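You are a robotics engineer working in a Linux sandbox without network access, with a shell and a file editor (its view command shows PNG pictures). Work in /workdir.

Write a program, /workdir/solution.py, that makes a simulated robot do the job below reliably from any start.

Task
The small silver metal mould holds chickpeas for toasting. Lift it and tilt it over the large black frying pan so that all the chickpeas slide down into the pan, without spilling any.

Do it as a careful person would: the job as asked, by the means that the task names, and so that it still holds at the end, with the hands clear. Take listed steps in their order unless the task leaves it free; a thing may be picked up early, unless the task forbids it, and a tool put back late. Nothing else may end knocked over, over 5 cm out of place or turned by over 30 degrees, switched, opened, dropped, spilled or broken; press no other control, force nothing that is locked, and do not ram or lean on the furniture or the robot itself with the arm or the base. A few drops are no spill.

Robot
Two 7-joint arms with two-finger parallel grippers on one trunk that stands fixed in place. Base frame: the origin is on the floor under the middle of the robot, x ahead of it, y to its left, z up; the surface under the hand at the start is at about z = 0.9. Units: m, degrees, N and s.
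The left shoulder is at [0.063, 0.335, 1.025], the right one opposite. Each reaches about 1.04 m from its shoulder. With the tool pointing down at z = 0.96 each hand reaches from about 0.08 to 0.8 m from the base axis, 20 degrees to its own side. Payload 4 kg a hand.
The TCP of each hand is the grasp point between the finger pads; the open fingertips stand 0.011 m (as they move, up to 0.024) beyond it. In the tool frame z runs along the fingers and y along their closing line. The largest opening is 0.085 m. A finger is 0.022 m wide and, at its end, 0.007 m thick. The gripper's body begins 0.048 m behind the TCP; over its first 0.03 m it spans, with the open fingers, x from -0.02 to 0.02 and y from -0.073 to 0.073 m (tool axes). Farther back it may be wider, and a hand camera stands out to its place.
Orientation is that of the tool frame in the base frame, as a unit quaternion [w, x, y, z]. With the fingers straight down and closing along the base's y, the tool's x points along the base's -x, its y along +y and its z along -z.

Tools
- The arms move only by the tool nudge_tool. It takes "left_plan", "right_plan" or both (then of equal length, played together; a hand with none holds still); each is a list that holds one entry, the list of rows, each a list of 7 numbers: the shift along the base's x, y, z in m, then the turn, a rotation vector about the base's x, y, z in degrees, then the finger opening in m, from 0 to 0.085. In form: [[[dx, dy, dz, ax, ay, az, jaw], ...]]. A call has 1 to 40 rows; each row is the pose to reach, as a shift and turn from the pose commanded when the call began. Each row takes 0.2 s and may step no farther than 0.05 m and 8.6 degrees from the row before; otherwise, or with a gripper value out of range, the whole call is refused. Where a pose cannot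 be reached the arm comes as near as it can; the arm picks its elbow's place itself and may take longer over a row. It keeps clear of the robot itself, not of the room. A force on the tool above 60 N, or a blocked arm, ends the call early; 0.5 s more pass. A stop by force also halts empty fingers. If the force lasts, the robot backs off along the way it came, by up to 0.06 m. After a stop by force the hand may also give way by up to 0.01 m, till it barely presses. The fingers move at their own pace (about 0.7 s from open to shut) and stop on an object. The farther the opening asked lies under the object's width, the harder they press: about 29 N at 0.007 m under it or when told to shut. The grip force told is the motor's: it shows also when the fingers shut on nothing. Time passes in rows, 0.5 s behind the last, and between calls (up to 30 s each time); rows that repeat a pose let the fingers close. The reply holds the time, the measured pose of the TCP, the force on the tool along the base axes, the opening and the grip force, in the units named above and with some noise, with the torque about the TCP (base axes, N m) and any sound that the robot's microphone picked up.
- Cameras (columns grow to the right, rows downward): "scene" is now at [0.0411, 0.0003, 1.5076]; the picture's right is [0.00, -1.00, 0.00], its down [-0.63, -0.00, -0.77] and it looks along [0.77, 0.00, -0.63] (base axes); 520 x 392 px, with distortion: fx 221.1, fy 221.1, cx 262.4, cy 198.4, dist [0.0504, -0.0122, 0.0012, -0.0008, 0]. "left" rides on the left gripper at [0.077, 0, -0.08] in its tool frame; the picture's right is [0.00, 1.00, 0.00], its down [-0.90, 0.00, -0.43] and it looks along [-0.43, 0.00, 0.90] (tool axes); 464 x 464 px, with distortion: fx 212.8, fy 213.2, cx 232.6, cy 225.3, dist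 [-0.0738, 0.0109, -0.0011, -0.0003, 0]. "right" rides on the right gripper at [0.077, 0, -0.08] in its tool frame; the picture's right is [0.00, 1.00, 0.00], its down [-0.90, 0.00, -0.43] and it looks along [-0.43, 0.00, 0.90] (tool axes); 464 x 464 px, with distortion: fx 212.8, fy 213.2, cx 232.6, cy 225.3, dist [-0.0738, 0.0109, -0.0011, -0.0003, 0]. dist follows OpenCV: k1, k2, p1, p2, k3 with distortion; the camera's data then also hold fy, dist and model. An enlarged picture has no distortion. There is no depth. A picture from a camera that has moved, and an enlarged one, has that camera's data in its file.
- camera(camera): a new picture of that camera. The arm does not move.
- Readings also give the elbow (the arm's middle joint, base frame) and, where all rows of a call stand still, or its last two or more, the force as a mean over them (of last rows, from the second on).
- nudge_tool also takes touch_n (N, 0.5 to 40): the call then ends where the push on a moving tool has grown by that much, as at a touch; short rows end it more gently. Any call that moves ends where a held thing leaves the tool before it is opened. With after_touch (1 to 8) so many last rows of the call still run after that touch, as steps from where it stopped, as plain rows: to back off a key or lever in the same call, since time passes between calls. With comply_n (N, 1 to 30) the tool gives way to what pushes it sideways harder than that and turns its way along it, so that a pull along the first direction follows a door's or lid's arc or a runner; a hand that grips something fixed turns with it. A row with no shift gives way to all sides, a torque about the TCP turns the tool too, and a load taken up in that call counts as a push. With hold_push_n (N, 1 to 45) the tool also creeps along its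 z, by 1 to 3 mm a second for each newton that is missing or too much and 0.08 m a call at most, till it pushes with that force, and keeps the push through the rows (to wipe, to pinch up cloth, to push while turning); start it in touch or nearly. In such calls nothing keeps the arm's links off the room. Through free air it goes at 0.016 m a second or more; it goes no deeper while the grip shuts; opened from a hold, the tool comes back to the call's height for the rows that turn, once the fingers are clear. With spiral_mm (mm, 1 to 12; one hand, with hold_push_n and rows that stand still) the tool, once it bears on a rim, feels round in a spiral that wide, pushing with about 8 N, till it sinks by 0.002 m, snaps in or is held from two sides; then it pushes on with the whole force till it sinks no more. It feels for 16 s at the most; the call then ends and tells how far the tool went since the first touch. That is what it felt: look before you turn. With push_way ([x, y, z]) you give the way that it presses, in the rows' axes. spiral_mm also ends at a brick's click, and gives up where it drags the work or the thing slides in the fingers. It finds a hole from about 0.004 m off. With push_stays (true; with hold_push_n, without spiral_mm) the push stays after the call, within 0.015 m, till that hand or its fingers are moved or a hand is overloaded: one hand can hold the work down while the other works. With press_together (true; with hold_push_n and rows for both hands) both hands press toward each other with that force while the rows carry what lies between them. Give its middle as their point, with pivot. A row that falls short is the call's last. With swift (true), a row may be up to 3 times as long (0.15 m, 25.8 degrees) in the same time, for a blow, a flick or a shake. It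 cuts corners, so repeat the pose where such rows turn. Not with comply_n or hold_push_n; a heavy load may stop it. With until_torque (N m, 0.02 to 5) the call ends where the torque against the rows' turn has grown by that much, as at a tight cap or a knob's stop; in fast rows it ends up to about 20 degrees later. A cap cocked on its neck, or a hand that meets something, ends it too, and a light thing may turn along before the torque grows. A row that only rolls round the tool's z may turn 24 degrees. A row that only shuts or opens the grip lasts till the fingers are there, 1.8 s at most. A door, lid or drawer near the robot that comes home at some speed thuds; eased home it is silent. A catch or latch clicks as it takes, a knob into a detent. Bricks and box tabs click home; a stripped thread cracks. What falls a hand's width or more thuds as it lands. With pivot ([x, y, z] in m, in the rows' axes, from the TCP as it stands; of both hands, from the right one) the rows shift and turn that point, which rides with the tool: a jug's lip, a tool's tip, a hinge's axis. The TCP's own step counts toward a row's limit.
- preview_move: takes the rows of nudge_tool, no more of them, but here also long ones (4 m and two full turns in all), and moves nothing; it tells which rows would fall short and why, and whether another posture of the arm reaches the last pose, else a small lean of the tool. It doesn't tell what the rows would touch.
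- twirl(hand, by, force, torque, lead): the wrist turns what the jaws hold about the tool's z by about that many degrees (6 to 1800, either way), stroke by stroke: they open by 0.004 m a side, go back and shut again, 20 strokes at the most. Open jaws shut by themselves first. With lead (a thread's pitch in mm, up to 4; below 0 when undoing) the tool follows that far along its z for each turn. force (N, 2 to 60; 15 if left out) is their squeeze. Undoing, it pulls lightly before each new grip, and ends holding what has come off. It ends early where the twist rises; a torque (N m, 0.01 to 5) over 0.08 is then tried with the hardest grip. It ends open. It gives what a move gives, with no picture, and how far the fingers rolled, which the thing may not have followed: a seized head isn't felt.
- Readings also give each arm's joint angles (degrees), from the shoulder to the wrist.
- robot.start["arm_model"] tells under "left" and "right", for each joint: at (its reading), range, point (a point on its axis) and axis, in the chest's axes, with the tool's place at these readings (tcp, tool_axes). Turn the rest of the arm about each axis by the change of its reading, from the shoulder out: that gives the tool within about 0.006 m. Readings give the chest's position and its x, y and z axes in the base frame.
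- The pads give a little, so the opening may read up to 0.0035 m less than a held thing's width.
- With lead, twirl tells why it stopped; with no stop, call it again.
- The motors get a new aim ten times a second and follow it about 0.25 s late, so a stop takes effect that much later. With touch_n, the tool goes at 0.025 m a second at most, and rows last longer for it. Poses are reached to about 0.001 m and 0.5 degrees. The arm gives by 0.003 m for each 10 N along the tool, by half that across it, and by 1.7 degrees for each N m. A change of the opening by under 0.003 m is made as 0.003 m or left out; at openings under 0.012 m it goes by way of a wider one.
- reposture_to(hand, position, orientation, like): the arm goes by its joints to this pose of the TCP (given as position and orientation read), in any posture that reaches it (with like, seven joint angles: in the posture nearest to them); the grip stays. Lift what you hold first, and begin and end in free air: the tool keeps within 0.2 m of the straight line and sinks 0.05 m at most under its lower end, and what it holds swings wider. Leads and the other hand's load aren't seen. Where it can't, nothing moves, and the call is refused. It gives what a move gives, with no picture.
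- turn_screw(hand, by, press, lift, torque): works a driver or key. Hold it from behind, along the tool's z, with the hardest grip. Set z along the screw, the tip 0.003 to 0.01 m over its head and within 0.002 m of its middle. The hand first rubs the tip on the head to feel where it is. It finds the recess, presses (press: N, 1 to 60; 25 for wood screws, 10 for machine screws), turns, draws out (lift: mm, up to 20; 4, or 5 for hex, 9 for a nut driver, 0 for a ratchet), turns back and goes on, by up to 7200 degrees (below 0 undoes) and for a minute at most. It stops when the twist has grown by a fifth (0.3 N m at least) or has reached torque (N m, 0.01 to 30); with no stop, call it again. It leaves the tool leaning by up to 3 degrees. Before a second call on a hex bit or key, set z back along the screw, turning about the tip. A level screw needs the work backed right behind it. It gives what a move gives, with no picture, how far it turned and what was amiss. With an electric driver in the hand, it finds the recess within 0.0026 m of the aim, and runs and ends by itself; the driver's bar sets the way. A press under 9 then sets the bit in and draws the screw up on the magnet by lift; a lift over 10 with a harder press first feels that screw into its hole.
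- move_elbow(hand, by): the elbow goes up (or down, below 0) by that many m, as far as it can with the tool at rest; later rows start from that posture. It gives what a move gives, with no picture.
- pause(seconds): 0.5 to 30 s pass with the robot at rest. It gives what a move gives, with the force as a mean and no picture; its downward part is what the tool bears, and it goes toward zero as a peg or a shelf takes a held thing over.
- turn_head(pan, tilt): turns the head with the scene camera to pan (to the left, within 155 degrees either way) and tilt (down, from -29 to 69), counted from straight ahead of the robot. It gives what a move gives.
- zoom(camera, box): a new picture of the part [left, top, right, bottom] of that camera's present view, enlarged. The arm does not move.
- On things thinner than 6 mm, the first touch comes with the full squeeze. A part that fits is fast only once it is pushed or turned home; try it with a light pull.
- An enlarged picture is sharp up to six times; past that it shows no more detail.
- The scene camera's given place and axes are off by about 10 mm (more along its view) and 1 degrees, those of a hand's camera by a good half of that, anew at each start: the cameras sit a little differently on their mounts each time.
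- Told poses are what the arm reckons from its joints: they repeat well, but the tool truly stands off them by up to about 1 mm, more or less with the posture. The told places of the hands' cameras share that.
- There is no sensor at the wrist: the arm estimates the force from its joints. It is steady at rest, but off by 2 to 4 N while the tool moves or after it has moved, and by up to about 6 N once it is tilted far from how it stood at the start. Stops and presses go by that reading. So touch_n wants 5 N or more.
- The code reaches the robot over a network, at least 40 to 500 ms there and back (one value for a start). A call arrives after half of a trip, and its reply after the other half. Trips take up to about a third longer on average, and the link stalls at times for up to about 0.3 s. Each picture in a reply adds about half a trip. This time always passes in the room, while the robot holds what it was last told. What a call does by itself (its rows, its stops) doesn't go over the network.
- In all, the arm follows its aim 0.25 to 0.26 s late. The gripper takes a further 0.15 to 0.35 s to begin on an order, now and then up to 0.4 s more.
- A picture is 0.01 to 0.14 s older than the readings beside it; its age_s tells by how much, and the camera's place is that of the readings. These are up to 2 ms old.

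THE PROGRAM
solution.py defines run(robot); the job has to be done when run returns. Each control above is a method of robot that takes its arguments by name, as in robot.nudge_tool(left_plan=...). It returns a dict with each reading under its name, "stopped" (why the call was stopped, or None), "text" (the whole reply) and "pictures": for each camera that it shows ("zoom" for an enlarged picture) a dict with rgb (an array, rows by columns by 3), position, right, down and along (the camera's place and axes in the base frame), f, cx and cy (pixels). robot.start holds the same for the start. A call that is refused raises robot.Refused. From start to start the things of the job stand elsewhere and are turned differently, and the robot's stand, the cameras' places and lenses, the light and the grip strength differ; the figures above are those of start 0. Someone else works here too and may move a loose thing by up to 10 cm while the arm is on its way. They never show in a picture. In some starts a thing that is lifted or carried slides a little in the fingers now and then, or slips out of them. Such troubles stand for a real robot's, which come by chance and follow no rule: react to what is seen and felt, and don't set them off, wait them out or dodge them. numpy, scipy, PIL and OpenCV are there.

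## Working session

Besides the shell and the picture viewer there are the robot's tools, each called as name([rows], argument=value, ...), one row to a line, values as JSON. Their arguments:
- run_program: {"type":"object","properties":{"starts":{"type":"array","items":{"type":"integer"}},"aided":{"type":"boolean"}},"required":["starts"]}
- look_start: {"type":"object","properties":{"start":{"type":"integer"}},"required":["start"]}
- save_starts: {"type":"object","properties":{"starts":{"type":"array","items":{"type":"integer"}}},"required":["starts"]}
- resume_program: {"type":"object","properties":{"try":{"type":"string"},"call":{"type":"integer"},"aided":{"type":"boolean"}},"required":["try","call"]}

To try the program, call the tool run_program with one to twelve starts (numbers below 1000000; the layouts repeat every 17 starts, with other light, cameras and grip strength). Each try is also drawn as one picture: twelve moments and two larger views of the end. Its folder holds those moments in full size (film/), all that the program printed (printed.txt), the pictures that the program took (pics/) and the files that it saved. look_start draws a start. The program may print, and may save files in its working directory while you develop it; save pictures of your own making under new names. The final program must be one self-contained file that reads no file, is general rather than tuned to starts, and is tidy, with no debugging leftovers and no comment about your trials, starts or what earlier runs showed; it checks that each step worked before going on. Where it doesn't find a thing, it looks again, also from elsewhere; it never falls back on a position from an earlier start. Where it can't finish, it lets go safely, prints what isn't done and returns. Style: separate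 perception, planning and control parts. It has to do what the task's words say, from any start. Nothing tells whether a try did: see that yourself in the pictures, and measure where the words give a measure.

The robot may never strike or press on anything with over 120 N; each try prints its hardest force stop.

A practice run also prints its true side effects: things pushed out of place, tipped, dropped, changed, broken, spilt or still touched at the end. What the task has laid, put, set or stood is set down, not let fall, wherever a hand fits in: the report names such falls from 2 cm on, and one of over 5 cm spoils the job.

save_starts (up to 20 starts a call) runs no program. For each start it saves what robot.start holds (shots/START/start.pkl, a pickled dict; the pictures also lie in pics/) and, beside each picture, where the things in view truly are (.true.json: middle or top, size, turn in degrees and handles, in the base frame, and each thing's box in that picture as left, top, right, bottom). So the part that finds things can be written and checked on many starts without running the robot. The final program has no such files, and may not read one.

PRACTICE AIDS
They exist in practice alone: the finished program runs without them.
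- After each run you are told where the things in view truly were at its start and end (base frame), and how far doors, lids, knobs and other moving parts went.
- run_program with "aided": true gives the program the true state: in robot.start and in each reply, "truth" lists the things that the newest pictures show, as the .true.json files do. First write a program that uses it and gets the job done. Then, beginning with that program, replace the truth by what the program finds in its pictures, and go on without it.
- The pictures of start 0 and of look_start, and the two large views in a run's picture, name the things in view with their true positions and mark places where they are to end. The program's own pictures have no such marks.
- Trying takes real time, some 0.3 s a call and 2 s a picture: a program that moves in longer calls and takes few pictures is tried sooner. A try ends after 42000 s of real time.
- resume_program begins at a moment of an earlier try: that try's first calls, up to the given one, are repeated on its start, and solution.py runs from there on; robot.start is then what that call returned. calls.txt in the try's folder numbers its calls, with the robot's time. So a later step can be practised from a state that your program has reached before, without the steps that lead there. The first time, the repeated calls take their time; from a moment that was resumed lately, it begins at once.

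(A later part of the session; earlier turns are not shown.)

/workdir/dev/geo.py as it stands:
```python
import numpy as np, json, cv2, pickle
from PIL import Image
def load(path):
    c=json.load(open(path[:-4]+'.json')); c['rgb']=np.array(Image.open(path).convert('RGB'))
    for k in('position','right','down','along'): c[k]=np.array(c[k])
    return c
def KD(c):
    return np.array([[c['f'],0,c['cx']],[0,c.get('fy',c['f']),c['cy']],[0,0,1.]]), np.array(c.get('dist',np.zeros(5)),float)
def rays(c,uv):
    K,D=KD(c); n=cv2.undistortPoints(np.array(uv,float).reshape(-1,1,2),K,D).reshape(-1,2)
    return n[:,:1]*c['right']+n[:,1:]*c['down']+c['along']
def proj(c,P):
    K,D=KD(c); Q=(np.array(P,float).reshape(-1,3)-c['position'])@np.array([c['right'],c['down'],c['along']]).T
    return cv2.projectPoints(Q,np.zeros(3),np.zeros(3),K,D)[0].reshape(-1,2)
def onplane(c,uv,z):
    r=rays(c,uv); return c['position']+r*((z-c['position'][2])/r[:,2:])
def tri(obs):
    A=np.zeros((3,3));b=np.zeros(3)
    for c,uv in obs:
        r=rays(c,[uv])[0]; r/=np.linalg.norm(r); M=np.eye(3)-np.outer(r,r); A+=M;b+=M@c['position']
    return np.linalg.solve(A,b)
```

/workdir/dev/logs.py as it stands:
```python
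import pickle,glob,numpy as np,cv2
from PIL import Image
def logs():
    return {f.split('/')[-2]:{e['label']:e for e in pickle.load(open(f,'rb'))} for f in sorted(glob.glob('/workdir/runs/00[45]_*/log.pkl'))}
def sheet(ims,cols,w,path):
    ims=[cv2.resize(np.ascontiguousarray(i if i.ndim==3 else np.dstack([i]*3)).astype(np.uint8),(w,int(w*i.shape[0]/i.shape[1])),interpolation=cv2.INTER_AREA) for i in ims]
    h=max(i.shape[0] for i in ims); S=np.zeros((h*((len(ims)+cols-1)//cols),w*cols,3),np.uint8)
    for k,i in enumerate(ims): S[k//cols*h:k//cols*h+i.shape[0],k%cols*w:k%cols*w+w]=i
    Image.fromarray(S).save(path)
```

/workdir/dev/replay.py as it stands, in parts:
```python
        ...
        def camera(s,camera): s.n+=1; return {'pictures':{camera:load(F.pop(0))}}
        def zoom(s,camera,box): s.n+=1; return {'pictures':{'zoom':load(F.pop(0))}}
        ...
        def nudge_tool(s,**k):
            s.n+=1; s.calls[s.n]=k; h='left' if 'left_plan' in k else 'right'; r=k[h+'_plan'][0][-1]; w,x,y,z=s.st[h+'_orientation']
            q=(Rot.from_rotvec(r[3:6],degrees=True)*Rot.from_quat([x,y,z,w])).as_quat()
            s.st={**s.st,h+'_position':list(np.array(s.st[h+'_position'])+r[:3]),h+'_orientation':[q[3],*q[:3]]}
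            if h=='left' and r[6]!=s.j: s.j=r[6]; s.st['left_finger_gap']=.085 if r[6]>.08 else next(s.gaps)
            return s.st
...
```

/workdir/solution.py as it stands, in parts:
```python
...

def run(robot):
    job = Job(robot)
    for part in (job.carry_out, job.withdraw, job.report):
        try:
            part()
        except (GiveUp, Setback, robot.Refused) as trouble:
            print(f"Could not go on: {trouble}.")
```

run_program(starts=[17,18,19,20,21,22,23,24,25,26,27,28])

```text
start 17: the program ran to its end; ended at 130 s after 49 calls; force stops 0; side effects: none; picture: runs/015_start17/film.png
truly, at the start (base frame, m): flan mould middle [0.452, 0.338, 0.924], turned -121.0 degrees; large frying pan middle [0.837, -0.283, 0.951], turned -98.0 degrees; oven function knob middle [0.412, -0.223, 0.8], turned to 0.0 degrees (shut 0.0, open 180.0); dishwasher delay button middle [0.388, 0.176, 0.783], slid to -0.0 (shut 0.0, open 0.002); dishwasher half load button middle [0.388, 0.139, 0.783], slid to -0.0 (shut 0.0, open 0.002); dishwasher start button middle [0.388, 0.041, 0.783], slid to -0.0 (shut 0.0, open 0.002)
truly, at the end (base frame, m): flan mould middle [0.452, 0.337, 0.924], turned -124.0 degrees; large frying pan middle [0.837, -0.283, 0.951], turned -98.0 degrees; sponge middle [0.46, -0.75, 0.916]; dishwasher quick button middle [0.388, 0.373, 0.783], slid to -0.0 (shut 0.0, open 0.002); dishwasher intensive button middle [0.388, 0.405, 0.783], slid to -0.0 (shut 0.0, open 0.002); dishwasher auto button middle [0.388, 0.437, 0.783], slid to -0.0 (shut 0.0, open 0.002); saucepan middle [0.601, -0.402, 0.967], turned 75.0 degrees; dishwasher eco button middle [0.388, 0.469, 0.783], slid to -0.0 (shut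 0.0, open 0.002); dishwasher delay button middle [0.388, 0.176, 0.783], slid to -0.0 (shut 0.0, open 0.002); front right ring knob middle [0.412, -0.58, 0.8], turned to 0.0 degrees (shut 0.0, open 240.0); dishwasher power button middle [0.388, 0.513, 0.783], slid to -0.0 (shut 0.0, open 0.002); back right ring knob middle [0.412, -0.511, 0.8], turned to 0.0 degrees (shut 0.0, open 240.0); dishwasher half load button middle [0.388, 0.139, 0.783], slid to -0.0 (shut 0.0, open 0.002); tongs arm middle [0.876, 0.439, 0.996], turned to 0.2 degrees (shut 0.0, open 18.0); microwave door middle [0.578, -0.934, 1.051], turned to 0.0 degrees (shut 0.0, open 100.0); back left ring knob middle [0.412, -0.442, 0.8], turned to 0.0 degrees (shut 0.0, open 240.0)
truly, parts that move: oven function knob turns from 0 (shut) to 180 (open) degrees: 0 at the start, 0 to 0 on the way, 0 at the end; dishwasher delay button slides from 0 (shut) to 2 (open) mm: -0 at the start, -0 to -0 on the way, -0 at the end; dishwasher half load button slides from 0 (shut) to 2 (open) mm: -0 at the start, -0 to -0 on the way, -0 at the end; dishwasher start button slides from 0 (shut) to 2 (open) mm: -0 at the start, -0 to -0 on the way, -0 at the end; front right ring knob turns from 0 (shut) to 240 (open) degrees: 0 at the start, 0 to 0 on the way, 0 at the end; back right ring knob turns from 0 (shut) to 240 (open) degrees: 0 at the start, 0 to 0 on the way, 0 at the end; microwave door turns from 0 (shut) to 100 (open) degrees: 0 at the start, 0 to 0 on the way, 0 at the end; back left ring knob turns from 0 (shut) to 240 (open) degrees: 0 at the start, 0 to 0 on the way, 0 at the end
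The fingers span 67.2 mm of the mould.
The fingers span 75.6 mm of the mould.
debug 19.1 2.00
The chickpeas are poured, but some seem to lie outside the pan.

start 18: the program ran to its end; ended at 125 s after 52 calls; force stops 0; side effects: none; picture: runs/015_start18/film.png
truly, at the start (base frame, m): flan mould middle [0.481, 0.423, 0.924], turned 116.0 degrees; large frying pan middle [0.787, -0.233, 0.951], turned -98.0 degrees; oven function knob middle [0.362, -0.173, 0.8], turned to 0.0 degrees (shut 0.0, open 180.0); saucepan middle [0.551, -0.352, 0.967], turned 75.0 degrees; oven temperature knob middle [0.362, -0.243, 0.8], turned to 0.0 degrees (shut 0.0, open 275.0)
truly, at the end (base frame, m): flan mould middle [0.481, 0.421, 0.924], turned 116.0 degrees; large frying pan middle [0.787, -0.233, 0.951], turned -98.0 degrees; sponge middle [0.41, -0.7, 0.916]; microwave door middle [0.528, -0.884, 1.051], turned to 0.0 degrees (shut 0.0, open 100.0); saucepan middle [0.551, -0.352, 0.967], turned 75.0 degrees; tongs arm middle [0.826, 0.489, 0.996], turned to 0.2 degrees (shut 0.0, open 18.0); dishwasher quick button middle [0.338, 0.423, 0.783], slid to -0.0 (shut 0.0, open 0.002); dishwasher delay button middle [0.338, 0.226, 0.783], slid to -0.0 (shut 0.0, open 0.002); front right ring knob middle [0.362, -0.53, 0.8], turned to 0.0 degrees (shut 0.0, open 240.0); dishwasher intensive button middle [0.338, 0.455, 0.783], slid to -0.0 (shut 0.0, open 0.002); kitchen tongs middle [0.854, 0.482, 1.02], turned 167.0 degrees; dishwasher half load button middle [0.338, 0.189, 0.783], slid to -0.0 (shut 0.0, open 0.002); dishwasher auto button middle [0.338, 0.487, 0.783], slid to -0.0 (shut 0.0, open 0.002); back right ring knob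 middle [0.362, -0.461, 0.8], turned to 0.0 degrees (shut 0.0, open 240.0); dishwasher eco button middle [0.338, 0.519, 0.783], slid to -0.0 (shut 0.0, open 0.002); nylon scraper middle [0.841, 0.559, 1.011], turned 73.0 degrees
truly, parts that move: oven function knob turns from 0 (shut) to 180 (open) degrees: 0 at the start, 0 to 0 on the way, 0 at the end; oven temperature knob turns from 0 (shut) to 275 (open) degrees: 0 at the start, 0 to 0 on the way, 0 at the end; microwave door turns from 0 (shut) to 100 (open) degrees: 0 at the start, 0 to 0 on the way, 0 at the end; front right ring knob turns from 0 (shut) to 240 (open) degrees: 0 at the start, 0 to 0 on the way, 0 at the end; back right ring knob turns from 0 (shut) to 240 (open) degrees: 0 at the start, 0 to 0 on the way, 0 at the end; tongs arm turns from 0 (shut) to 18 (open) degrees: 0.2 at the start, 0.2 to 0.2 on the way, 0.2 at the end; dishwasher quick button slides from 0 (shut) to 2 (open) mm: -0 at the start, -0 to -0 on the way, -0 at the end; dishwasher delay button slides from 0 (shut) to 2 (open) mm: -0 at the start, -0 to -0 on the way, -0 at the end
The fingers span 73.3 mm of the mould.
The fingers span 66.1 mm of the mould.
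The fingers span 75.6 mm of the mould.
debug 20.6 0.00
The mould is empty and the chickpeas lie in the pan.

start 19: the program ran to its end; ended at 106 s after 49 calls; force stops 0; side effects: none; picture: runs/015_start19/film.png
truly, at the start (base frame, m): flan mould middle [0.526, 0.39, 0.924], turned -162.0 degrees; large frying pan middle [0.787, -0.283, 0.951], turned -98.0 degrees; dishwasher delay button middle [0.338, 0.176, 0.783], slid to -0.0 (shut 0.0, open 0.002); dishwasher half load button middle [0.338, 0.139, 0.783], slid to -0.0 (shut 0.0, open 0.002); oven function knob middle [0.362, -0.223, 0.8], turned to 0.0 degrees (shut 0.0, open 180.0); dishwasher start button middle [0.338, 0.041, 0.783], slid to -0.0 (shut 0.0, open 0.002)
truly, at the end (base frame, m): flan mould middle [0.526, 0.39, 0.924], turned -163.0 degrees; large frying pan middle [0.787, -0.283, 0.951], turned -98.0 degrees; sponge middle [0.41, -0.75, 0.916]; saucepan middle [0.551, -0.402, 0.967], turned 75.0 degrees; tongs arm middle [0.826, 0.439, 0.996], turned to 0.2 degrees (shut 0.0, open 18.0); microwave door middle [0.528, -0.934, 1.051], turned to 0.0 degrees (shut 0.0, open 100.0); dishwasher quick button middle [0.338, 0.373, 0.783], slid to -0.0 (shut 0.0, open 0.002); kitchen tongs middle [0.854, 0.432, 1.02], turned 167.0 degrees; front right ring knob middle [0.362, -0.58, 0.8], turned to 0.0 degrees (shut 0.0, open 240.0); dishwasher auto button middle [0.338, 0.437, 0.783], slid to -0.0 (shut 0.0, open 0.002); back right ring knob middle [0.362, -0.511, 0.8], turned to 0.0 degrees (shut 0.0, open 240.0); dishwasher eco button middle [0.338, 0.469, 0.783], slid to -0.0 (shut 0.0, open 0.002); nylon scraper middle [0.841, 0.509, 1.011],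 turned 73.0 degrees; dishwasher delay button middle [0.338, 0.176, 0.783], slid to -0.0 (shut 0.0, open 0.002); wooden fork middle [0.852, 0.526, 1.029], turned 88.0 degrees; hood light button middle [0.65, -0.521, 1.506], slid to -0.0 (shut 0.0, open 0.002)
truly, parts that move: dishwasher delay button slides from 0 (shut) to 2 (open) mm: -0 at the start, -0 to -0 on the way, -0 at the end; dishwasher half load button slides from 0 (shut) to 2 (open) mm: -0 at the start, -0 to -0 on the way, -0 at the end; oven function knob turns from 0 (shut) to 180 (open) degrees: 0 at the start, 0 to 0 on the way, 0 at the end; dishwasher start button slides from 0 (shut) to 2 (open) mm: -0 at the start, -0 to -0 on the way, -0 at the end; microwave door turns from 0 (shut) to 100 (open) degrees: 0 at the start, 0 to 0 on the way, 0 at the end; front right ring knob turns from 0 (shut) to 240 (open) degrees: 0 at the start, 0 to 0 on the way, 0 at the end; back right ring knob turns from 0 (shut) to 240 (open) degrees: 0 at the start, 0 to 0 on the way, 0 at the end; back left ring knob turns from 0 (shut) to 240 (open) degrees: 0 at the start, 0 to 0 on the way, 0 at the end
The fingers span 70.4 mm of the mould.
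The fingers span 75.6 mm of the mould.
debug 25.6 0.00
The mould is empty and the chickpeas lie in the pan.

start 20: the program ran to its end; ended at 133 s after 52 calls; force stops 0; side effects: none; picture: runs/015_start20/film.png
truly, at the start (base frame, m): flan mould middle [0.44, 0.217, 0.924], turned -99.0 degrees; large frying pan middle [0.837, -0.283, 0.951], turned -98.0 degrees; oven function knob middle [0.412, -0.223, 0.8], turned to 0.0 degrees (shut 0.0, open 180.0); dishwasher half load button middle [0.388, 0.139, 0.783], slid to -0.0 (shut 0.0, open 0.002); dishwasher delay button middle [0.388, 0.176, 0.783], slid to -0.0 (shut 0.0, open 0.002); dishwasher start button middle [0.388, 0.041, 0.783], slid to -0.0 (shut 0.0, open 0.002); oven temperature knob middle [0.412, -0.293, 0.8], turned to 0.0 degrees (shut 0.0, open 275.0)
truly, at the end (base frame, m): flan mould middle [0.437, 0.222, 0.924], turned -69.0 degrees; large frying pan middle [0.837, -0.283, 0.951], turned -98.0 degrees; sponge middle [0.46, -0.75, 0.916]; dishwasher quick button middle [0.388, 0.373, 0.783], slid to -0.0 (shut 0.0, open 0.002); dishwasher intensive button middle [0.388, 0.405, 0.783], slid to -0.0 (shut 0.0, open 0.002); dishwasher auto button middle [0.388, 0.437, 0.783], slid to -0.0 (shut 0.0, open 0.002); dishwasher eco button middle [0.388, 0.469, 0.783], slid to -0.0 (shut 0.0, open 0.002); saucepan middle [0.601, -0.402, 0.967], turned 75.0 degrees; dishwasher delay button middle [0.388, 0.176, 0.783], slid to -0.0 (shut 0.0, open 0.002); dishwasher power button middle [0.388, 0.513, 0.783], slid to -0.0 (shut 0.0, open 0.002); front right ring knob middle [0.412, -0.58, 0.8], turned to 0.0 degrees (shut 0.0, open 240.0); back right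 ring knob middle [0.412, -0.511, 0.8], turned to 0.0 degrees (shut 0.0, open 240.0); dishwasher half load button middle [0.388, 0.139, 0.783], slid to -0.0 (shut 0.0, open 0.002); tongs arm middle [0.876, 0.439, 0.996], turned to 0.2 degrees (shut 0.0, open 18.0); back left ring knob middle [0.412, -0.442, 0.8], turned to 0.0 degrees (shut 0.0, open 240.0)
truly, parts that move: oven function knob turns from 0 (shut) to 180 (open) degrees: 0 at the start, 0 to 0 on the way, 0 at the end; dishwasher half load button slides from 0 (shut) to 2 (open) mm: -0 at the start, -0 to -0 on the way, -0 at the end; dishwasher delay button slides from 0 (shut) to 2 (open) mm: -0 at the start, -0 to -0 on the way, -0 at the end; dishwasher start button slides from 0 (shut) to 2 (open) mm: -0 at the start, -0 to -0 on the way, -0 at the end; oven temperature knob turns from 0 (shut) to 275 (open) degrees: 0 at the start, 0 to 0 on the way, 0 at the end; front right ring knob turns from 0 (shut) to 240 (open) degrees: 0 at the start, 0 to 0 on the way, 0 at the end; back right ring knob turns from 0 (shut) to 240 (open) degrees: 0 at the start, 0 to 0 on the way, 0 at the end; back left ring knob turns from 0 (shut) to 240 (open) degrees: 0 at the start, 0 to 0 on the way, 0 at the end
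The fingers span 73.3 mm of the mould.
The fingers span 65.7 mm of the mould.
The fingers span 75.6 mm of the mould.
debug 25.8 0.03
The mould is empty and the chickpeas lie in the pan.

start 21: the program ran to its end; ended at 124 s after 52 calls; force stops 0; side effects: none; picture: runs/015_start21/film.png
truly, at the start (base frame, m): flan mould middle [0.492, -0.028, 0.924], turned -156.0 degrees; large frying pan middle [0.787, -0.333, 0.951], turned -98.0 degrees; oven function knob middle [0.362, -0.273, 0.8], turned to 0.0 degrees (shut 0.0, open 180.0); dishwasher delay button middle [0.338, 0.126, 0.783], slid to -0.0 (shut 0.0, open 0.002); dishwasher half load button middle [0.338, 0.089, 0.783], slid to -0.0 (shut 0.0, open 0.002); oven temperature knob middle [0.362, -0.343, 0.8], turned to 0.0 degrees (shut 0.0, open 275.0); dishwasher start button middle [0.338, -0.009, 0.783], slid to -0.0 (shut 0.0, open 0.002); saucepan middle [0.551, -0.452, 0.967], turned 75.0 degrees
truly, at the end (base frame, m): flan mould middle [0.491, -0.028, 0.924], turned -154.0 degrees; large frying pan middle [0.787, -0.333, 0.951], turned -98.0 degrees; saucepan middle [0.551, -0.452, 0.967], turned 75.0 degrees; tongs arm middle [0.826, 0.389, 0.996], turned to 0.2 degrees (shut 0.0, open 18.0); kitchen tongs middle [0.854, 0.382, 1.02], turned 167.0 degrees; dishwasher quick button middle [0.338, 0.323, 0.783], slid to -0.0 (shut 0.0, open 0.002); dishwasher intensive button middle [0.338, 0.355, 0.783], slid to -0.0 (shut 0.0, open 0.002); dishwasher auto button middle [0.338, 0.387, 0.783], slid to -0.0 (shut 0.0, open 0.002); nylon scraper middle [0.841, 0.46, 1.011], turned 73.0 degrees; dishwasher eco button middle [0.338, 0.419, 0.783], slid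 to -0.0 (shut 0.0, open 0.002); wooden fork middle [0.852, 0.476, 1.029], turned 88.0 degrees; dishwasher power button middle [0.338, 0.463, 0.783], slid to -0.0 (shut 0.0, open 0.002); back right ring knob middle [0.362, -0.561, 0.8], turned to 0.0 degrees (shut 0.0, open 240.0); sponge middle [0.41, -0.8, 0.916]; back left ring knob middle [0.362, -0.492, 0.8], turned to 0.0 degrees (shut 0.0, open 240.0); front right ring knob middle [0.362, -0.63, 0.8], turned to 0.0 degrees (shut 0.0, open 240.0)
truly, parts that move: oven function knob turns from 0 (shut) to 180 (open) degrees: 0 at the start, 0 to 0 on the way, 0 at the end; dishwasher delay button slides from 0 (shut) to 2 (open) mm: -0 at the start, -0 to -0 on the way, -0 at the end; dishwasher half load button slides from 0 (shut) to 2 (open) mm: -0 at the start, -0 to -0 on the way, -0 at the end; oven temperature knob turns from 0 (shut) to 275 (open) degrees: 0 at the start, 0 to 0 on the way, 0 at the end; dishwasher start button slides from 0 (shut) to 2 (open) mm: -0 at the start, -0 to -0 on the way, -0 at the end; back right ring knob turns from 0 (shut) to 240 (open) degrees: 0 at the start, 0 to 0 on the way, 0 at the end; back left ring knob turns from 0 (shut) to 240 (open) degrees: 0 at the start, 0 to 0 on the way, 0 at the end; front right ring knob turns from 0 (shut) to 240 (open) degrees: 0 at the start, 0 to 0 on the way, 0 at the end
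The fingers span 73.5 mm of the mould.
The fingers span 65.5 mm of the mould.
The fingers span 75.6 mm of the mould.
debug 22.9 0.00
The mould is empty and the chickpeas lie in the pan.

start 22: the program ran to its end; ended at 111 s after 51 calls; force stops 0; side effects: none; picture: runs/015_start22/film.png
truly, at the start (base frame, m): flan mould middle [0.497, 0.347, 0.924], turned 130.0 degrees; large frying pan middle [0.787, -0.283, 0.951], turned -98.0 degrees; oven function knob middle [0.362, -0.223, 0.8], turned to 0.0 degrees (shut 0.0, open 180.0); dishwasher delay button middle [0.338, 0.176, 0.783], slid to -0.0 (shut 0.0, open 0.002); dishwasher half load button middle [0.338, 0.139, 0.783], slid to -0.0 (shut 0.0, open 0.002); oven temperature knob middle [0.362, -0.293, 0.8], turned to 0.0 degrees (shut 0.0, open 275.0); saucepan middle [0.551, -0.402, 0.967], turned 75.0 degrees; dishwasher start button middle [0.338, 0.041, 0.783], slid to -0.0 (shut 0.0, open 0.002)
truly, at the end (base frame, m): flan mould middle [0.491, 0.346, 0.924], turned 151.0 degrees; large frying pan middle [0.787, -0.283, 0.951], turned -98.0 degrees; sponge middle [0.41, -0.75, 0.916]; saucepan middle [0.551, -0.402, 0.967], turned 75.0 degrees; tongs arm middle [0.826, 0.439, 0.996], turned to 0.2 degrees (shut 0.0, open 18.0); dishwasher quick button middle [0.338, 0.373, 0.783], slid to -0.0 (shut 0.0, open 0.002); dishwasher intensive button middle [0.338, 0.405, 0.783], slid to -0.0 (shut 0.0, open 0.002); kitchen tongs middle [0.854, 0.432, 1.02], turned 167.0 degrees; front right ring knob middle [0.362, -0.58, 0.8], turned to 0.0 degrees (shut 0.0, open 240.0); dishwasher auto button middle [0.338, 0.437, 0.783], slid to -0.0 (shut 0.0, open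 0.002); back right ring knob middle [0.362, -0.511, 0.8], turned to 0.0 degrees (shut 0.0, open 240.0); dishwasher eco button middle [0.338, 0.469, 0.783], slid to -0.0 (shut 0.0, open 0.002); nylon scraper middle [0.841, 0.509, 1.011], turned 73.0 degrees; dishwasher delay button middle [0.338, 0.176, 0.783], slid to -0.0 (shut 0.0, open 0.002); back left ring knob middle [0.362, -0.442, 0.8], turned to 0.0 degrees (shut 0.0, open 240.0); wooden fork middle [0.852, 0.526, 1.029], turned 88.0 degrees
truly, parts that move: oven function knob turns from 0 (shut) to 180 (open) degrees: 0 at the start, 0 to 0 on the way, 0 at the end; dishwasher delay button slides from 0 (shut) to 2 (open) mm: -0 at the start, -0 to -0 on the way, -0 at the end; dishwasher half load button slides from 0 (shut) to 2 (open) mm: -0 at the start, -0 to -0 on the way, -0 at the end; oven temperature knob turns from 0 (shut) to 275 (open) degrees: 0 at the start, 0 to 0 on the way, 0 at the end; dishwasher start button slides from 0 (shut) to 2 (open) mm: -0 at the start, -0 to -0 on the way, -0 at the end; front right ring knob turns from 0 (shut) to 240 (open) degrees: 0 at the start, 0 to 0 on the way, 0 at the end; back right ring knob turns from 0 (shut) to 240 (open) degrees: 0 at the start, 0 to 0 on the way, 0 at the end; back left ring knob turns from 0 (shut) to 240 (open) degrees: 0 at the start, 0 to 0 on the way, 0 at the end
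The fingers span 72.4 mm of the mould.
The fingers span 75.6 mm of the mould.
debug 15.0 0.00
The mould is empty and the chickpeas lie in the pan.

start 23: the program ran to its end; ended at 106 s after 49 calls; force stops 0; side effects: none; picture: runs/015_start23/film.png
truly, at the start (base frame, m): flan mould middle [0.579, 0.17, 0.924], turned 20.0 degrees; large frying pan middle [0.737, -0.283, 0.951], turned -98.0 degrees; saucepan middle [0.501, -0.402, 0.967], turned 75.0 degrees; oven function knob middle [0.312, -0.223, 0.8], turned to 0.0 degrees (shut 0.0, open 180.0); dishwasher half load button middle [0.288, 0.139, 0.783], slid to -0.0 (shut 0.0, open 0.002); oven temperature knob middle [0.312, -0.293, 0.8], turned to 0.0 degrees (shut 0.0, open 275.0); dishwasher delay button middle [0.288, 0.176, 0.783], slid to -0.0 (shut 0.0, open 0.002); dishwasher start button middle [0.288, 0.041, 0.783], slid to -0.0 (shut 0.0, open 0.002)
truly, at the end (base frame, m): flan mould middle [0.58, 0.168, 0.924], turned 20.0 degrees; large frying pan middle [0.737, -0.283, 0.951], turned -98.0 degrees; saucepan middle [0.501, -0.402, 0.967], turned 75.0 degrees; sponge middle [0.36, -0.75, 0.916]; tongs arm middle [0.776, 0.439, 0.996], turned to 0.2 degrees (shut 0.0, open 18.0); kitchen tongs middle [0.804, 0.432, 1.02], turned 167.0 degrees; nylon scraper middle [0.791, 0.509, 1.011], turned 73.0 degrees; nylon serving spoon middle [0.84, 0.457, 1.044], turned -53.0 degrees; wooden fork middle [0.802, 0.526, 1.029], turned 88.0 degrees; tongs lock ring middle [0.877, 0.415, 1.156], slid to 0.0 (shut 0.0, open 0.006); front right ring knob middle [0.312, -0.58, 0.8], turned to 0.0 degrees (shut 0.0, open 240.0); back right ring knob middle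 [0.312, -0.511, 0.8], turned to 0.0 degrees (shut 0.0, open 240.0); plastic cooking spoon middle [0.825, 0.537, 1.047], turned 101.0 degrees; salt jar middle [0.838, 0.367, 0.959], turned -90.0 degrees; wooden spatula middle [0.864, 0.47, 1.067], turned -27.0 degrees; utensil crock middle [0.815, 0.493, 0.97], turned -90.0 degrees
truly, parts that move: oven function knob turns from 0 (shut) to 180 (open) degrees: 0 at the start, 0 to 0 on the way, 0 at the end; dishwasher half load button slides from 0 (shut) to 2 (open) mm: -0 at the start, -0 to -0 on the way, -0 at the end; oven temperature knob turns from 0 (shut) to 275 (open) degrees: 0 at the start, 0 to 0 on the way, 0 at the end; dishwasher delay button slides from 0 (shut) to 2 (open) mm: -0 at the start, -0 to -0 on the way, -0 at the end; dishwasher start button slides from 0 (shut) to 2 (open) mm: -0 at the start, -0 to -0 on the way, -0 at the end; front right ring knob turns from 0 (shut) to 240 (open) degrees: 0 at the start, 0 to 0 on the way, 0 at the end; back right ring knob turns from 0 (shut) to 240 (open) degrees: 0 at the start, 0 to 0 on the way, 0 at the end; back left ring knob turns from 0 (shut) to 240 (open) degrees: 0 at the start, 0 to 0 on the way, 0 at the end
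The fingers span 71.3 mm of the mould.
The fingers span 75.7 mm of the mould.
debug 16.2 0.13
The mould is empty and the chickpeas lie in the pan.

start 24: the program ran to its end; ended at 127 s after 49 calls; force stops 0; side effects: none; picture: runs/015_start24/film.png
truly, at the start (base frame, m): flan mould middle [0.692, 0.176, 0.924], turned 137.0 degrees; large frying pan middle [0.787, -0.283, 0.951], turned -98.0 degrees; oven function knob middle [0.362, -0.223, 0.8], turned to 0.0 degrees (shut 0.0, open 180.0); dishwasher power button middle [0.338, 0.513, 0.783], slid to -0.0 (shut 0.0, open 0.002); dishwasher eco button middle [0.338, 0.469, 0.783], slid to -0.0 (shut 0.0, open 0.002); oven temperature knob middle [0.362, -0.293, 0.8], turned to 0.0 degrees (shut 0.0, open 275.0); dishwasher auto button middle [0.338, 0.437, 0.783], slid to -0.0 (shut 0.0, open 0.002); saucepan middle [0.551, -0.402, 0.967], turned 75.0 degrees
truly, at the end (base frame, m): flan mould middle [0.692, 0.177, 0.924], turned 139.0 degrees; large frying pan middle [0.787, -0.283, 0.951], turned -98.0 degrees; sponge middle [0.41, -0.75, 0.916]; saucepan middle [0.551, -0.402, 0.967], turned 75.0 degrees; tongs arm middle [0.826, 0.439, 0.996], turned to 0.2 degrees (shut 0.0, open 18.0); dishwasher quick button middle [0.338, 0.373, 0.783], slid to -0.0 (shut 0.0, open 0.002); dishwasher intensive button middle [0.338, 0.405, 0.783], slid to -0.0 (shut 0.0, open 0.002); front right ring knob middle [0.362, -0.58, 0.8], turned to 0.0 degrees (shut 0.0, open 240.0); dishwasher auto button middle [0.338, 0.437, 0.783], slid to -0.0 (shut 0.0, open 0.002); kitchen tongs middle [0.854, 0.432, 1.02], turned 167.0 degrees; back right ring knob middle [0.362,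 -0.511, 0.8], turned to 0.0 degrees (shut 0.0, open 240.0); dishwasher eco button middle [0.338, 0.469, 0.783], slid to -0.0 (shut 0.0, open 0.002); dishwasher delay button middle [0.338, 0.176, 0.783], slid to -0.0 (shut 0.0, open 0.002); nylon scraper middle [0.841, 0.509, 1.011], turned 73.0 degrees; microwave door middle [0.528, -0.934, 1.051], turned to 0.0 degrees (shut 0.0, open 100.0); dishwasher power button middle [0.338, 0.513, 0.783], slid to -0.0 (shut 0.0, open 0.002)
truly, parts that move: oven function knob turns from 0 (shut) to 180 (open) degrees: 0 at the start, 0 to 0 on the way, 0 at the end; dishwasher power button slides from 0 (shut) to 2 (open) mm: -0 at the start, -0 to -0 on the way, -0 at the end; dishwasher eco button slides from 0 (shut) to 2 (open) mm: -0 at the start, -0 to -0 on the way, -0 at the end; oven temperature knob turns from 0 (shut) to 275 (open) degrees: 0 at the start, 0 to 0 on the way, 0 at the end; dishwasher auto button slides from 0 (shut) to 2 (open) mm: -0 at the start, -0 to -0 on the way, -0 at the end; front right ring knob turns from 0 (shut) to 240 (open) degrees: 0 at the start, 0 to 0 on the way, 0 at the end; back right ring knob turns from 0 (shut) to 240 (open) degrees: 0 at the start, 0 to 0 on the way, 0 at the end; microwave door turns from 0 (shut) to 100 (open) degrees: 0 at the start, 0 to 0 on the way, 0 at the end
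The fingers span 65.5 mm of the mould.
The fingers span 75.6 mm of the mould.
debug 25.0 0.00
The mould is empty and the chickpeas lie in the pan.

start 25: the program ran to its end; ended at 136 s after 49 calls; force stops 0; side effects: none; picture: runs/015_start25/film.png
truly, at the start (base frame, m): flan mould middle [0.33, 0.142, 0.924], turned -46.0 degrees; large frying pan middle [0.737, -0.233, 0.951], turned -98.0 degrees; saucepan middle [0.501, -0.352, 0.967], turned 75.0 degrees; oven function knob middle [0.312, -0.173, 0.8], turned to 0.0 degrees (shut 0.0, open 180.0); oven temperature knob middle [0.312, -0.243, 0.8], turned to 0.0 degrees (shut 0.0, open 275.0)
truly, at the end (base frame, m): flan mould middle [0.329, 0.14, 0.924], turned -50.0 degrees; large frying pan middle [0.737, -0.233, 0.951], turned -98.0 degrees; sponge middle [0.36, -0.7, 0.916]; tongs arm middle [0.776, 0.489, 0.996], turned to 0.2 degrees (shut 0.0, open 18.0); saucepan middle [0.501, -0.352, 0.967], turned 75.0 degrees; microwave door middle [0.478, -0.884, 1.051], turned to 0.0 degrees (shut 0.0, open 100.0); kitchen tongs middle [0.804, 0.482, 1.02], turned 167.0 degrees; nylon serving spoon middle [0.84, 0.507, 1.044], turned -53.0 degrees; nylon scraper middle [0.791, 0.559, 1.011], turned 73.0 degrees; front right ring knob middle [0.312, -0.53, 0.8], turned to 0.0 degrees (shut 0.0, open 240.0); salt jar middle [0.838, 0.417, 0.959], turned -90.0 degrees; wooden fork middle [0.802, 0.576, 1.029], turned 88.0 degrees; back right ring knob middle [0.312, -0.461, 0.8], turned to 0.0 degrees (shut 0.0, open 240.0); dishwasher quick button middle [0.288, 0.423, 0.783], slid to -0.0 (shut 0.0, open 0.002); dishwasher delay button middle [0.288, 0.226,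 0.783], slid to -0.0 (shut 0.0, open 0.002); wooden spatula middle [0.864, 0.52, 1.067], turned -27.0 degrees
truly, parts that move: oven function knob turns from 0 (shut) to 180 (open) degrees: 0 at the start, 0 to 0 on the way, 0 at the end; oven temperature knob turns from 0 (shut) to 275 (open) degrees: 0 at the start, 0 to 0 on the way, 0 at the end; microwave door turns from 0 (shut) to 100 (open) degrees: 0 at the start, 0 to 0 on the way, 0 at the end; front right ring knob turns from 0 (shut) to 240 (open) degrees: 0 at the start, 0 to 0 on the way, 0 at the end; back right ring knob turns from 0 (shut) to 240 (open) degrees: 0 at the start, 0 to 0 on the way, 0 at the end; back left ring knob turns from 0 (shut) to 240 (open) degrees: 0 at the start, 0 to 0 on the way, 0 at the end; tongs arm turns from 0 (shut) to 18 (open) degrees: 0.2 at the start, 0.2 to 0.2 on the way, 0.2 at the end; tongs lock ring slides from 0 (shut) to 6 (open) mm: 0 at the start, 0 to 0 on the way, 0 at the end
The fingers span 66.0 mm of the mould.
The fingers span 75.6 mm of the mould.
debug 13.3 0.00
The mould is empty and the chickpeas lie in the pan.

start 26: the program ran to its end; ended at 111 s after 49 calls; force stops 0; side effects: none; picture: runs/015_start26/film.png
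truly, at the start (base frame, m): flan mould middle [0.396, 0.364, 0.924], turned -136.0 degrees; large frying pan middle [0.787, -0.233, 0.951], turned -98.0 degrees; oven function knob middle [0.362, -0.173, 0.8], turned to 0.0 degrees (shut 0.0, open 180.0); saucepan middle [0.551, -0.352, 0.967], turned 75.0 degrees; dishwasher delay button middle [0.338, 0.226, 0.783], slid to -0.0 (shut 0.0, open 0.002); dishwasher half load button middle [0.338, 0.189, 0.783], slid to -0.0 (shut 0.0, open 0.002); oven temperature knob middle [0.362, -0.243, 0.8], turned to 0.0 degrees (shut 0.0, open 275.0); dishwasher start button middle [0.338, 0.091, 0.783], slid to -0.0 (shut 0.0, open 0.002)
truly, at the end (base frame, m): flan mould middle [0.396, 0.363, 0.924], turned -131.0 degrees; large frying pan middle [0.787, -0.233, 0.951], turned -98.0 degrees; sponge middle [0.41, -0.7, 0.916]; microwave door middle [0.528, -0.884, 1.051], turned to 0.0 degrees (shut 0.0, open 100.0); saucepan middle [0.551, -0.352, 0.967], turned 75.0 degrees; tongs arm middle [0.826, 0.489, 0.996], turned to 0.2 degrees (shut 0.0, open 18.0); dishwasher quick button middle [0.338, 0.423, 0.783], slid to -0.0 (shut 0.0, open 0.002); dishwasher delay button middle [0.338, 0.226, 0.783], slid to -0.0 (shut 0.0, open 0.002); front right ring knob middle [0.362, -0.53, 0.8], turned to 0.0 degrees (shut 0.0, open 240.0); dishwasher intensive button middle [0.338, 0.455, 0.783], slid to -0.0 (shut 0.0, open 0.002); kitchen tongs middle [0.854, 0.482, 1.02], turned 167.0 degrees; dishwasher half load button middle [0.338, 0.189, 0.783], slid to -0.0 (shut 0.0, open 0.002); dishwasher auto button middle [0.338, 0.487, 0.783], slid to -0.0 (shut 0.0, open 0.002); back right ring knob middle [0.362, -0.461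, 0.8], turned to 0.0 degrees (shut 0.0, open 240.0); dishwasher eco button middle [0.338, 0.519, 0.783], slid to -0.0 (shut 0.0, open 0.002); nylon scraper middle [0.841, 0.559, 1.011], turned 73.0 degrees
truly, parts that move: oven function knob turns from 0 (shut) to 180 (open) degrees: 0 at the start, 0 to 0 on the way, 0 at the end; dishwasher delay button slides from 0 (shut) to 2 (open) mm: -0 at the start, -0 to -0 on the way, -0 at the end; dishwasher half load button slides from 0 (shut) to 2 (open) mm: -0 at the start, -0 to -0 on the way, -0 at the end; oven temperature knob turns from 0 (shut) to 275 (open) degrees: 0 at the start, 0 to 0 on the way, 0 at the end; dishwasher start button slides from 0 (shut) to 2 (open) mm: -0 at the start, -0 to -0 on the way, -0 at the end; microwave door turns from 0 (shut) to 100 (open) degrees: 0 at the start, 0 to 0 on the way, 0 at the end; front right ring knob turns from 0 (shut) to 240 (open) degrees: 0 at the start, 0 to 0 on the way, 0 at the end; back right ring knob turns from 0 (shut) to 240 (open) degrees: 0 at the start, 0 to 0 on the way, 0 at the end
The fingers span 65.6 mm of the mould.
The fingers span 75.6 mm of the mould.
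debug 21.3 0.08
The mould is empty and the chickpeas lie in the pan.

start 27: the program ran to its end; ended at 114 s after 54 calls; force stops 0; side effects: none; picture: runs/015_start27/film.png
truly, at the start (base frame, m): flan mould middle [0.756, 0.235, 0.924], turned -147.0 degrees; large frying pan middle [0.837, -0.283, 0.951], turned -98.0 degrees; oven function knob middle [0.412, -0.223, 0.8], turned to 0.0 degrees (shut 0.0, open 180.0); dishwasher power button middle [0.388, 0.513, 0.783], slid to -0.0 (shut 0.0, open 0.002); dishwasher eco button middle [0.388, 0.469, 0.783], slid to -0.0 (shut 0.0, open 0.002); oven temperature knob middle [0.412, -0.293, 0.8], turned to 0.0 degrees (shut 0.0, open 275.0)
truly, at the end (base frame, m): flan mould middle [0.756, 0.235, 0.924], turned -155.0 degrees; large frying pan middle [0.837, -0.283, 0.951], turned -98.0 degrees; sponge middle [0.46, -0.75, 0.916]; dishwasher auto button middle [0.388, 0.437, 0.783], slid to -0.0 (shut 0.0, open 0.002); saucepan middle [0.601, -0.402, 0.967], turned 75.0 degrees; dishwasher eco button middle [0.388, 0.469, 0.783], slid to -0.0 (shut 0.0, open 0.002); front right ring knob middle [0.412, -0.58, 0.8], turned to 0.0 degrees (shut 0.0, open 240.0); dishwasher power button middle [0.388, 0.513, 0.783], slid to -0.0 (shut 0.0, open 0.002); back right ring knob middle [0.412, -0.511, 0.8], turned to 0.0 degrees (shut 0.0, open 240.0); tongs arm middle [0.876, 0.439, 0.996], turned to 0.2 degrees (shut 0.0, open 18.0); back left ring knob middle [0.412, -0.442, 0.8], turned to 0.0 degrees (shut 0.0, open 240.0); microwave door middle [0.578, -0.934, 1.051], turned to 0.0 degrees (shut 0.0, open 100.0)
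truly, parts that move: oven function knob turns from 0 (shut) to 180 (open) degrees: 0 at the start, 0 to 0 on the way, 0 at the end; dishwasher power button slides from 0 (shut) to 2 (open) mm: -0 at the start, -0 to -0 on the way, -0 at the end; dishwasher eco button slides from 0 (shut) to 2 (open) mm: -0 at the start, -0 to -0 on the way, -0 at the end; oven temperature knob turns from 0 (shut) to 275 (open) degrees: 0 at the start, 0 to 0 on the way, 0 at the end; front right ring knob turns from 0 (shut) to 240 (open) degrees: 0 at the start, 0 to 0 on the way, 0 at the end; back right ring knob turns from 0 (shut) to 240 (open) degrees: 0 at the start, 0 to 0 on the way, 0 at the end; back left ring knob turns from 0 (shut) to 240 (open) degrees: 0 at the start, 0 to 0 on the way, 0 at the end; microwave door turns from 0 (shut) to 100 (open) degrees: 0 at the start, 0 to 0 on the way, 0 at the end
The fingers span 66.0 mm of the mould.
The fingers span 75.6 mm of the mould.
Setback: the pictures of the pan do not agree.
debug 22.8 0.27
The mould is empty and the chickpeas lie in the pan.

start 28: the program ran to its end; ended at 107 s after 49 calls; force stops 0; side effects: none; picture: runs/015_start28/film.png
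truly, at the start (base frame, m): flan mould middle [0.61, 0.135, 0.924], turned 4.0 degrees; large frying pan middle [0.787, -0.283, 0.951], turned -98.0 degrees; oven function knob middle [0.362, -0.223, 0.8], turned to 0.0 degrees (shut 0.0, open 180.0); dishwasher half load button middle [0.338, 0.139, 0.783], slid to -0.0 (shut 0.0, open 0.002); dishwasher delay button middle [0.338, 0.176, 0.783], slid to -0.0 (shut 0.0, open 0.002); oven temperature knob middle [0.362, -0.293, 0.8], turned to 0.0 degrees (shut 0.0, open 275.0); saucepan middle [0.551, -0.402, 0.967], turned 75.0 degrees; dishwasher start button middle [0.338, 0.041, 0.783], slid to -0.0 (shut 0.0, open 0.002)
truly, at the end (base frame, m): flan mould middle [0.608, 0.14, 0.924], turned -3.0 degrees; large frying pan middle [0.787, -0.283, 0.951], turned -98.0 degrees; sponge middle [0.41, -0.75, 0.916]; saucepan middle [0.551, -0.402, 0.967], turned 75.0 degrees; tongs arm middle [0.826, 0.439, 0.996], turned to 0.2 degrees (shut 0.0, open 18.0); dishwasher quick button middle [0.338, 0.373, 0.783], slid to -0.0 (shut 0.0, open 0.002); dishwasher intensive button middle [0.338, 0.405, 0.783], slid to -0.0 (shut 0.0, open 0.002); kitchen tongs middle [0.854, 0.432, 1.02], turned 167.0 degrees; dishwasher auto button middle [0.338, 0.437, 0.783], slid to -0.0 (shut 0.0, open 0.002); front right ring knob middle [0.362, -0.58, 0.8], turned to 0.0 degrees (shut 0.0, open 240.0); back right ring knob middle [0.362, -0.511, 0.8], turned to 0.0 degrees (shut 0.0, open 240.0); dishwasher eco button middle [0.338, 0.469, 0.783], slid to -0.0 (shut 0.0, open 0.002); nylon scraper middle [0.841, 0.509, 1.011], turned 73.0 degrees; dishwasher delay button middle [0.338, 0.176, 0.783], slid to -0.0 (shut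 0.0, open 0.002); back left ring knob middle [0.362, -0.442, 0.8], turned to 0.0 degrees (shut 0.0, open 240.0); wooden fork middle [0.852, 0.526, 1.029], turned 88.0 degrees
truly, parts that move: oven function knob turns from 0 (shut) to 180 (open) degrees: 0 at the start, 0 to 0 on the way, 0 at the end; dishwasher half load button slides from 0 (shut) to 2 (open) mm: -0 at the start, -0 to -0 on the way, -0 at the end; dishwasher delay button slides from 0 (shut) to 2 (open) mm: -0 at the start, -0 to -0 on the way, -0 at the end; oven temperature knob turns from 0 (shut) to 275 (open) degrees: 0 at the start, 0 to 0 on the way, 0 at the end; dishwasher start button slides from 0 (shut) to 2 (open) mm: -0 at the start, -0 to -0 on the way, -0 at the end; front right ring knob turns from 0 (shut) to 240 (open) degrees: 0 at the start, 0 to 0 on the way, 0 at the end; back right ring knob turns from 0 (shut) to 240 (open) degrees: 0 at the start, 0 to 0 on the way, 0 at the end; back left ring knob turns from 0 (shut) to 240 (open) degrees: 0 at the start, 0 to 0 on the way, 0 at the end
The fingers span 66.0 mm of the mould.
The fingers span 75.5 mm of the mould.
debug 23.2 0.00
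The mould is empty and the chickpeas lie in the pan.
```

```bash
cd /workdir/dev && cp ../solution.py v2.py && python spread.py ../runs/015_start*
```

```text
../runs/015_start17 n12.2 mid [-52. -30.] max 165 far 3.3
../runs/015_start18 n11.8 mid [-55. -36.] max 93 far 1.1
../runs/015_start19 n14.2 mid [-52. -29.] max 97 far 3.3
../runs/015_start20 n14.7 mid [-49. -28.] max 163 far 1.6
../runs/015_start21 n14.6 mid [-65. -39.] max 168 far 1.0
../runs/015_start22 n9.4 mid [-54. -29.] max 165 far 1.0
../runs/015_start23 n9.4 mid [-69. -37.] max 88 far 0.9
../runs/015_start24 n15.1 mid [-54. -19.] max 154 far 2.3
../runs/015_start25 n7.6 mid [-46. -38.] max 166 far 0.2
../runs/015_start26 n11.8 mid [-53. -33.] max 109 far 2.3
../runs/015_start27 n14.0 mid [-44. -36.] max 167 far 3.8
../runs/015_start28 n13.5 mid [-54. -22.] max 154 far 0.6
mean max 141 mm, far 1.78
```

View /tmp/a.png

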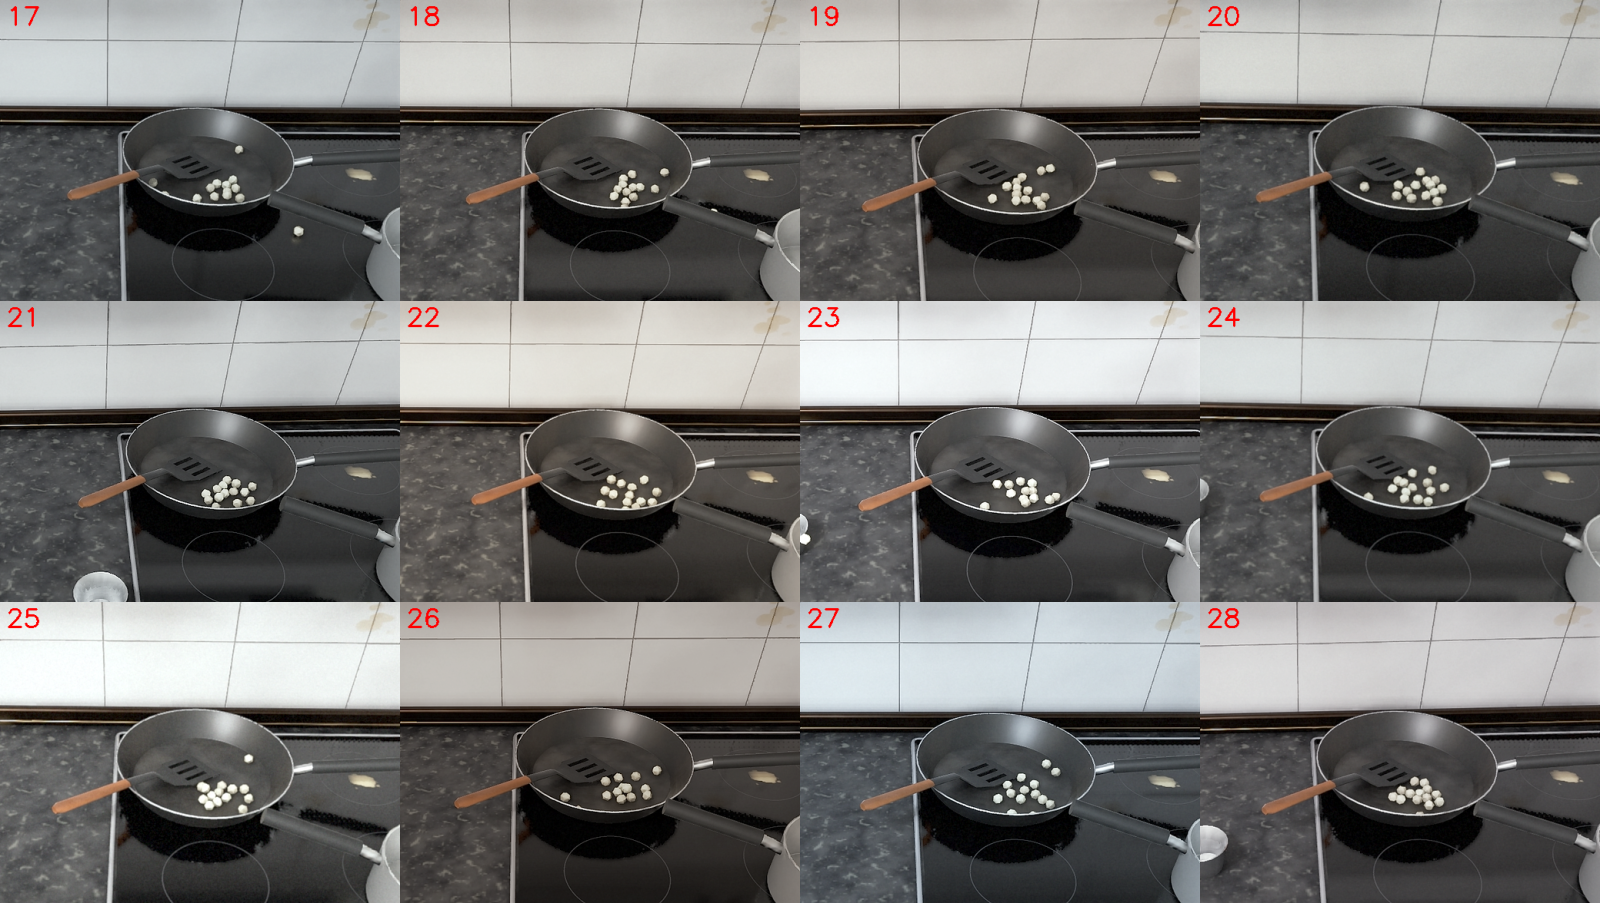

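```bash
cd /workdir && python - <<'E'
s=open('runs/011_start8/solution.py').read()
s=s[:s.index("N=99")]+'''N=20
def run(robot):
    r=robot.nudge_tool(left_plan=[ROWS[:N]],touch_n=15)
    for i in range(12): robot.camera(camera='left')
    robot.zoom(camera='scene',box=[240,130,420,265])
'''
open('solution.py','w').write(s)
E
cat dev/sheet.py; cat dev/logs.py
```

```text
import sys
from PIL import Image, ImageDraw
def sheet(out,files,cols=3,size=500):
    rows=(len(files)+cols-1)//cols
    W=Image.new('RGB',(cols*size,rows*size))
    for i,f in enumerate(files):
        im=Image.open(f).convert('RGB'); k=size/max(im.size)
        im=im.resize((int(im.width*k),int(im.height*k)),Image.LANCZOS)
        ImageDraw.Draw(im).text((3,3),'/'.join(f.split('/')[-3::2]),fill=(255,255,0))
        W.paste(im,((i%cols)*size,(i//cols)*size))
    W.save(out)
if __name__=='__main__':
    sheet(sys.argv[1],sys.argv[4:],int(sys.argv[2]),int(sys.argv[3]))
import pickle,glob,numpy as np,cv2
from PIL import Image
def logs():
    return {f.split('/')[-2]:{e['label']:e for e in pickle.load(open(f,'rb'))} for f in sorted(glob.glob('/workdir/runs/00[45]_*/log.pkl'))}
def sheet(ims,cols,w,path):
    ims=[cv2.resize(np.ascontiguousarray(i if i.ndim==3 else np.dstack([i]*3)).astype(np.uint8),(w,int(w*i.shape[0]/i.shape[1])),interpolation=cv2.INTER_AREA) for i in ims]
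    h=max(i.shape[0] for i in ims); S=np.zeros((h*((len(ims)+cols-1)//cols),w*cols,3),np.uint8)
    for k,i in enumerate(ims): S[k//cols*h:k//cols*h+i.shape[0],k%cols*w:k%cols*w+w]=i
    Image.fromarray(S).save(path)
```

resume_program(try="010_start8", call=30, aided=true)

```text
start 8: the program ran to its end; ended at 72 s after 14 calls; force stops 0; side effects: flanera tipped; flanera is still touched; picture: runs/016_start8/film.png
truly, at the start (base frame, m): flan mould middle [0.33, 0.142, 0.924], turned -46.0 degrees; large frying pan middle [0.737, -0.233, 0.951], turned -98.0 degrees; saucepan middle [0.501, -0.352, 0.967], turned 75.0 degrees; oven function knob middle [0.312, -0.173, 0.8], turned to 0.0 degrees (shut 0.0, open 180.0); oven temperature knob middle [0.312, -0.243, 0.8], turned to 0.0 degrees (shut 0.0, open 275.0); dishwasher half load button middle [0.288, 0.189, 0.783], slid to -0.0 (shut 0.0, open 0.002); dishwasher delay button middle [0.288, 0.226, 0.783], slid to -0.0 (shut 0.0, open 0.002); front left ring knob middle [0.312, -0.323, 0.8], turned to 0.0 degrees (shut 0.0, open 240.0); dishwasher start button middle [0.288, 0.091, 0.783], slid to -0.0 (shut 0.0, open 0.002)
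truly, at the end (base frame, m): flan mould middle [0.738, -0.157, 0.99], turned -92.0 degrees; large frying pan middle [0.737, -0.233, 0.951], turned -98.0 degrees; slotted turner middle [0.685, -0.025, 0.951], turned -49.0 degrees; saucepan middle [0.501, -0.352, 0.967], turned 75.0 degrees; sponge middle [0.36, -0.7, 0.916]; front right ring knob middle [0.312, -0.53, 0.8], turned to 0.0 degrees (shut 0.0, open 240.0); microwave door middle [0.478, -0.884, 1.051], turned to 0.0 degrees (shut 0.0, open 100.0); back right ring knob middle [0.312, -0.461, 0.8], turned to 0.0 degrees (shut 0.0, open 240.0); back left ring knob middle [0.312, -0.392, 0.8], turned to 0.0 degrees (shut 0.0, open 240.0); oven function knob middle [0.312, -0.173, 0.8], turned to 0.0 degrees (shut 0.0, open 180.0)
truly, parts that move: oven function knob turns from 0 (shut) to 180 (open) degrees: 0 at the start, 0 to 0 on the way, 0 at the end; oven temperature knob turns from 0 (shut) to 275 (open) degrees: 0 at the start, 0 to 0 on the way, 0 at the end; dishwasher half load button slides from 0 (shut) to 2 (open) mm: -0 at the start, -0 to -0 on the way, -0 at the end; dishwasher delay button slides from 0 (shut) to 2 (open) mm: -0 at the start, -0 to -0 on the way, -0 at the end; front left ring knob turns from 0 (shut) to 240 (open) degrees: 0 at the start, 0 to 0 on the way, 0 at the end; dishwasher start button slides from 0 (shut) to 2 (open) mm: -0 at the start, -0 to -0 on the way, -0 at the end; front right ring knob turns from 0 (shut) to 240 (open) degrees: 0 at the start, 0 to 0 on the way, 0 at the end; microwave door turns from 0 (shut) to 100 (open) degrees: 0 at the start, 0 to 0 on the way, 0 at the end
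```

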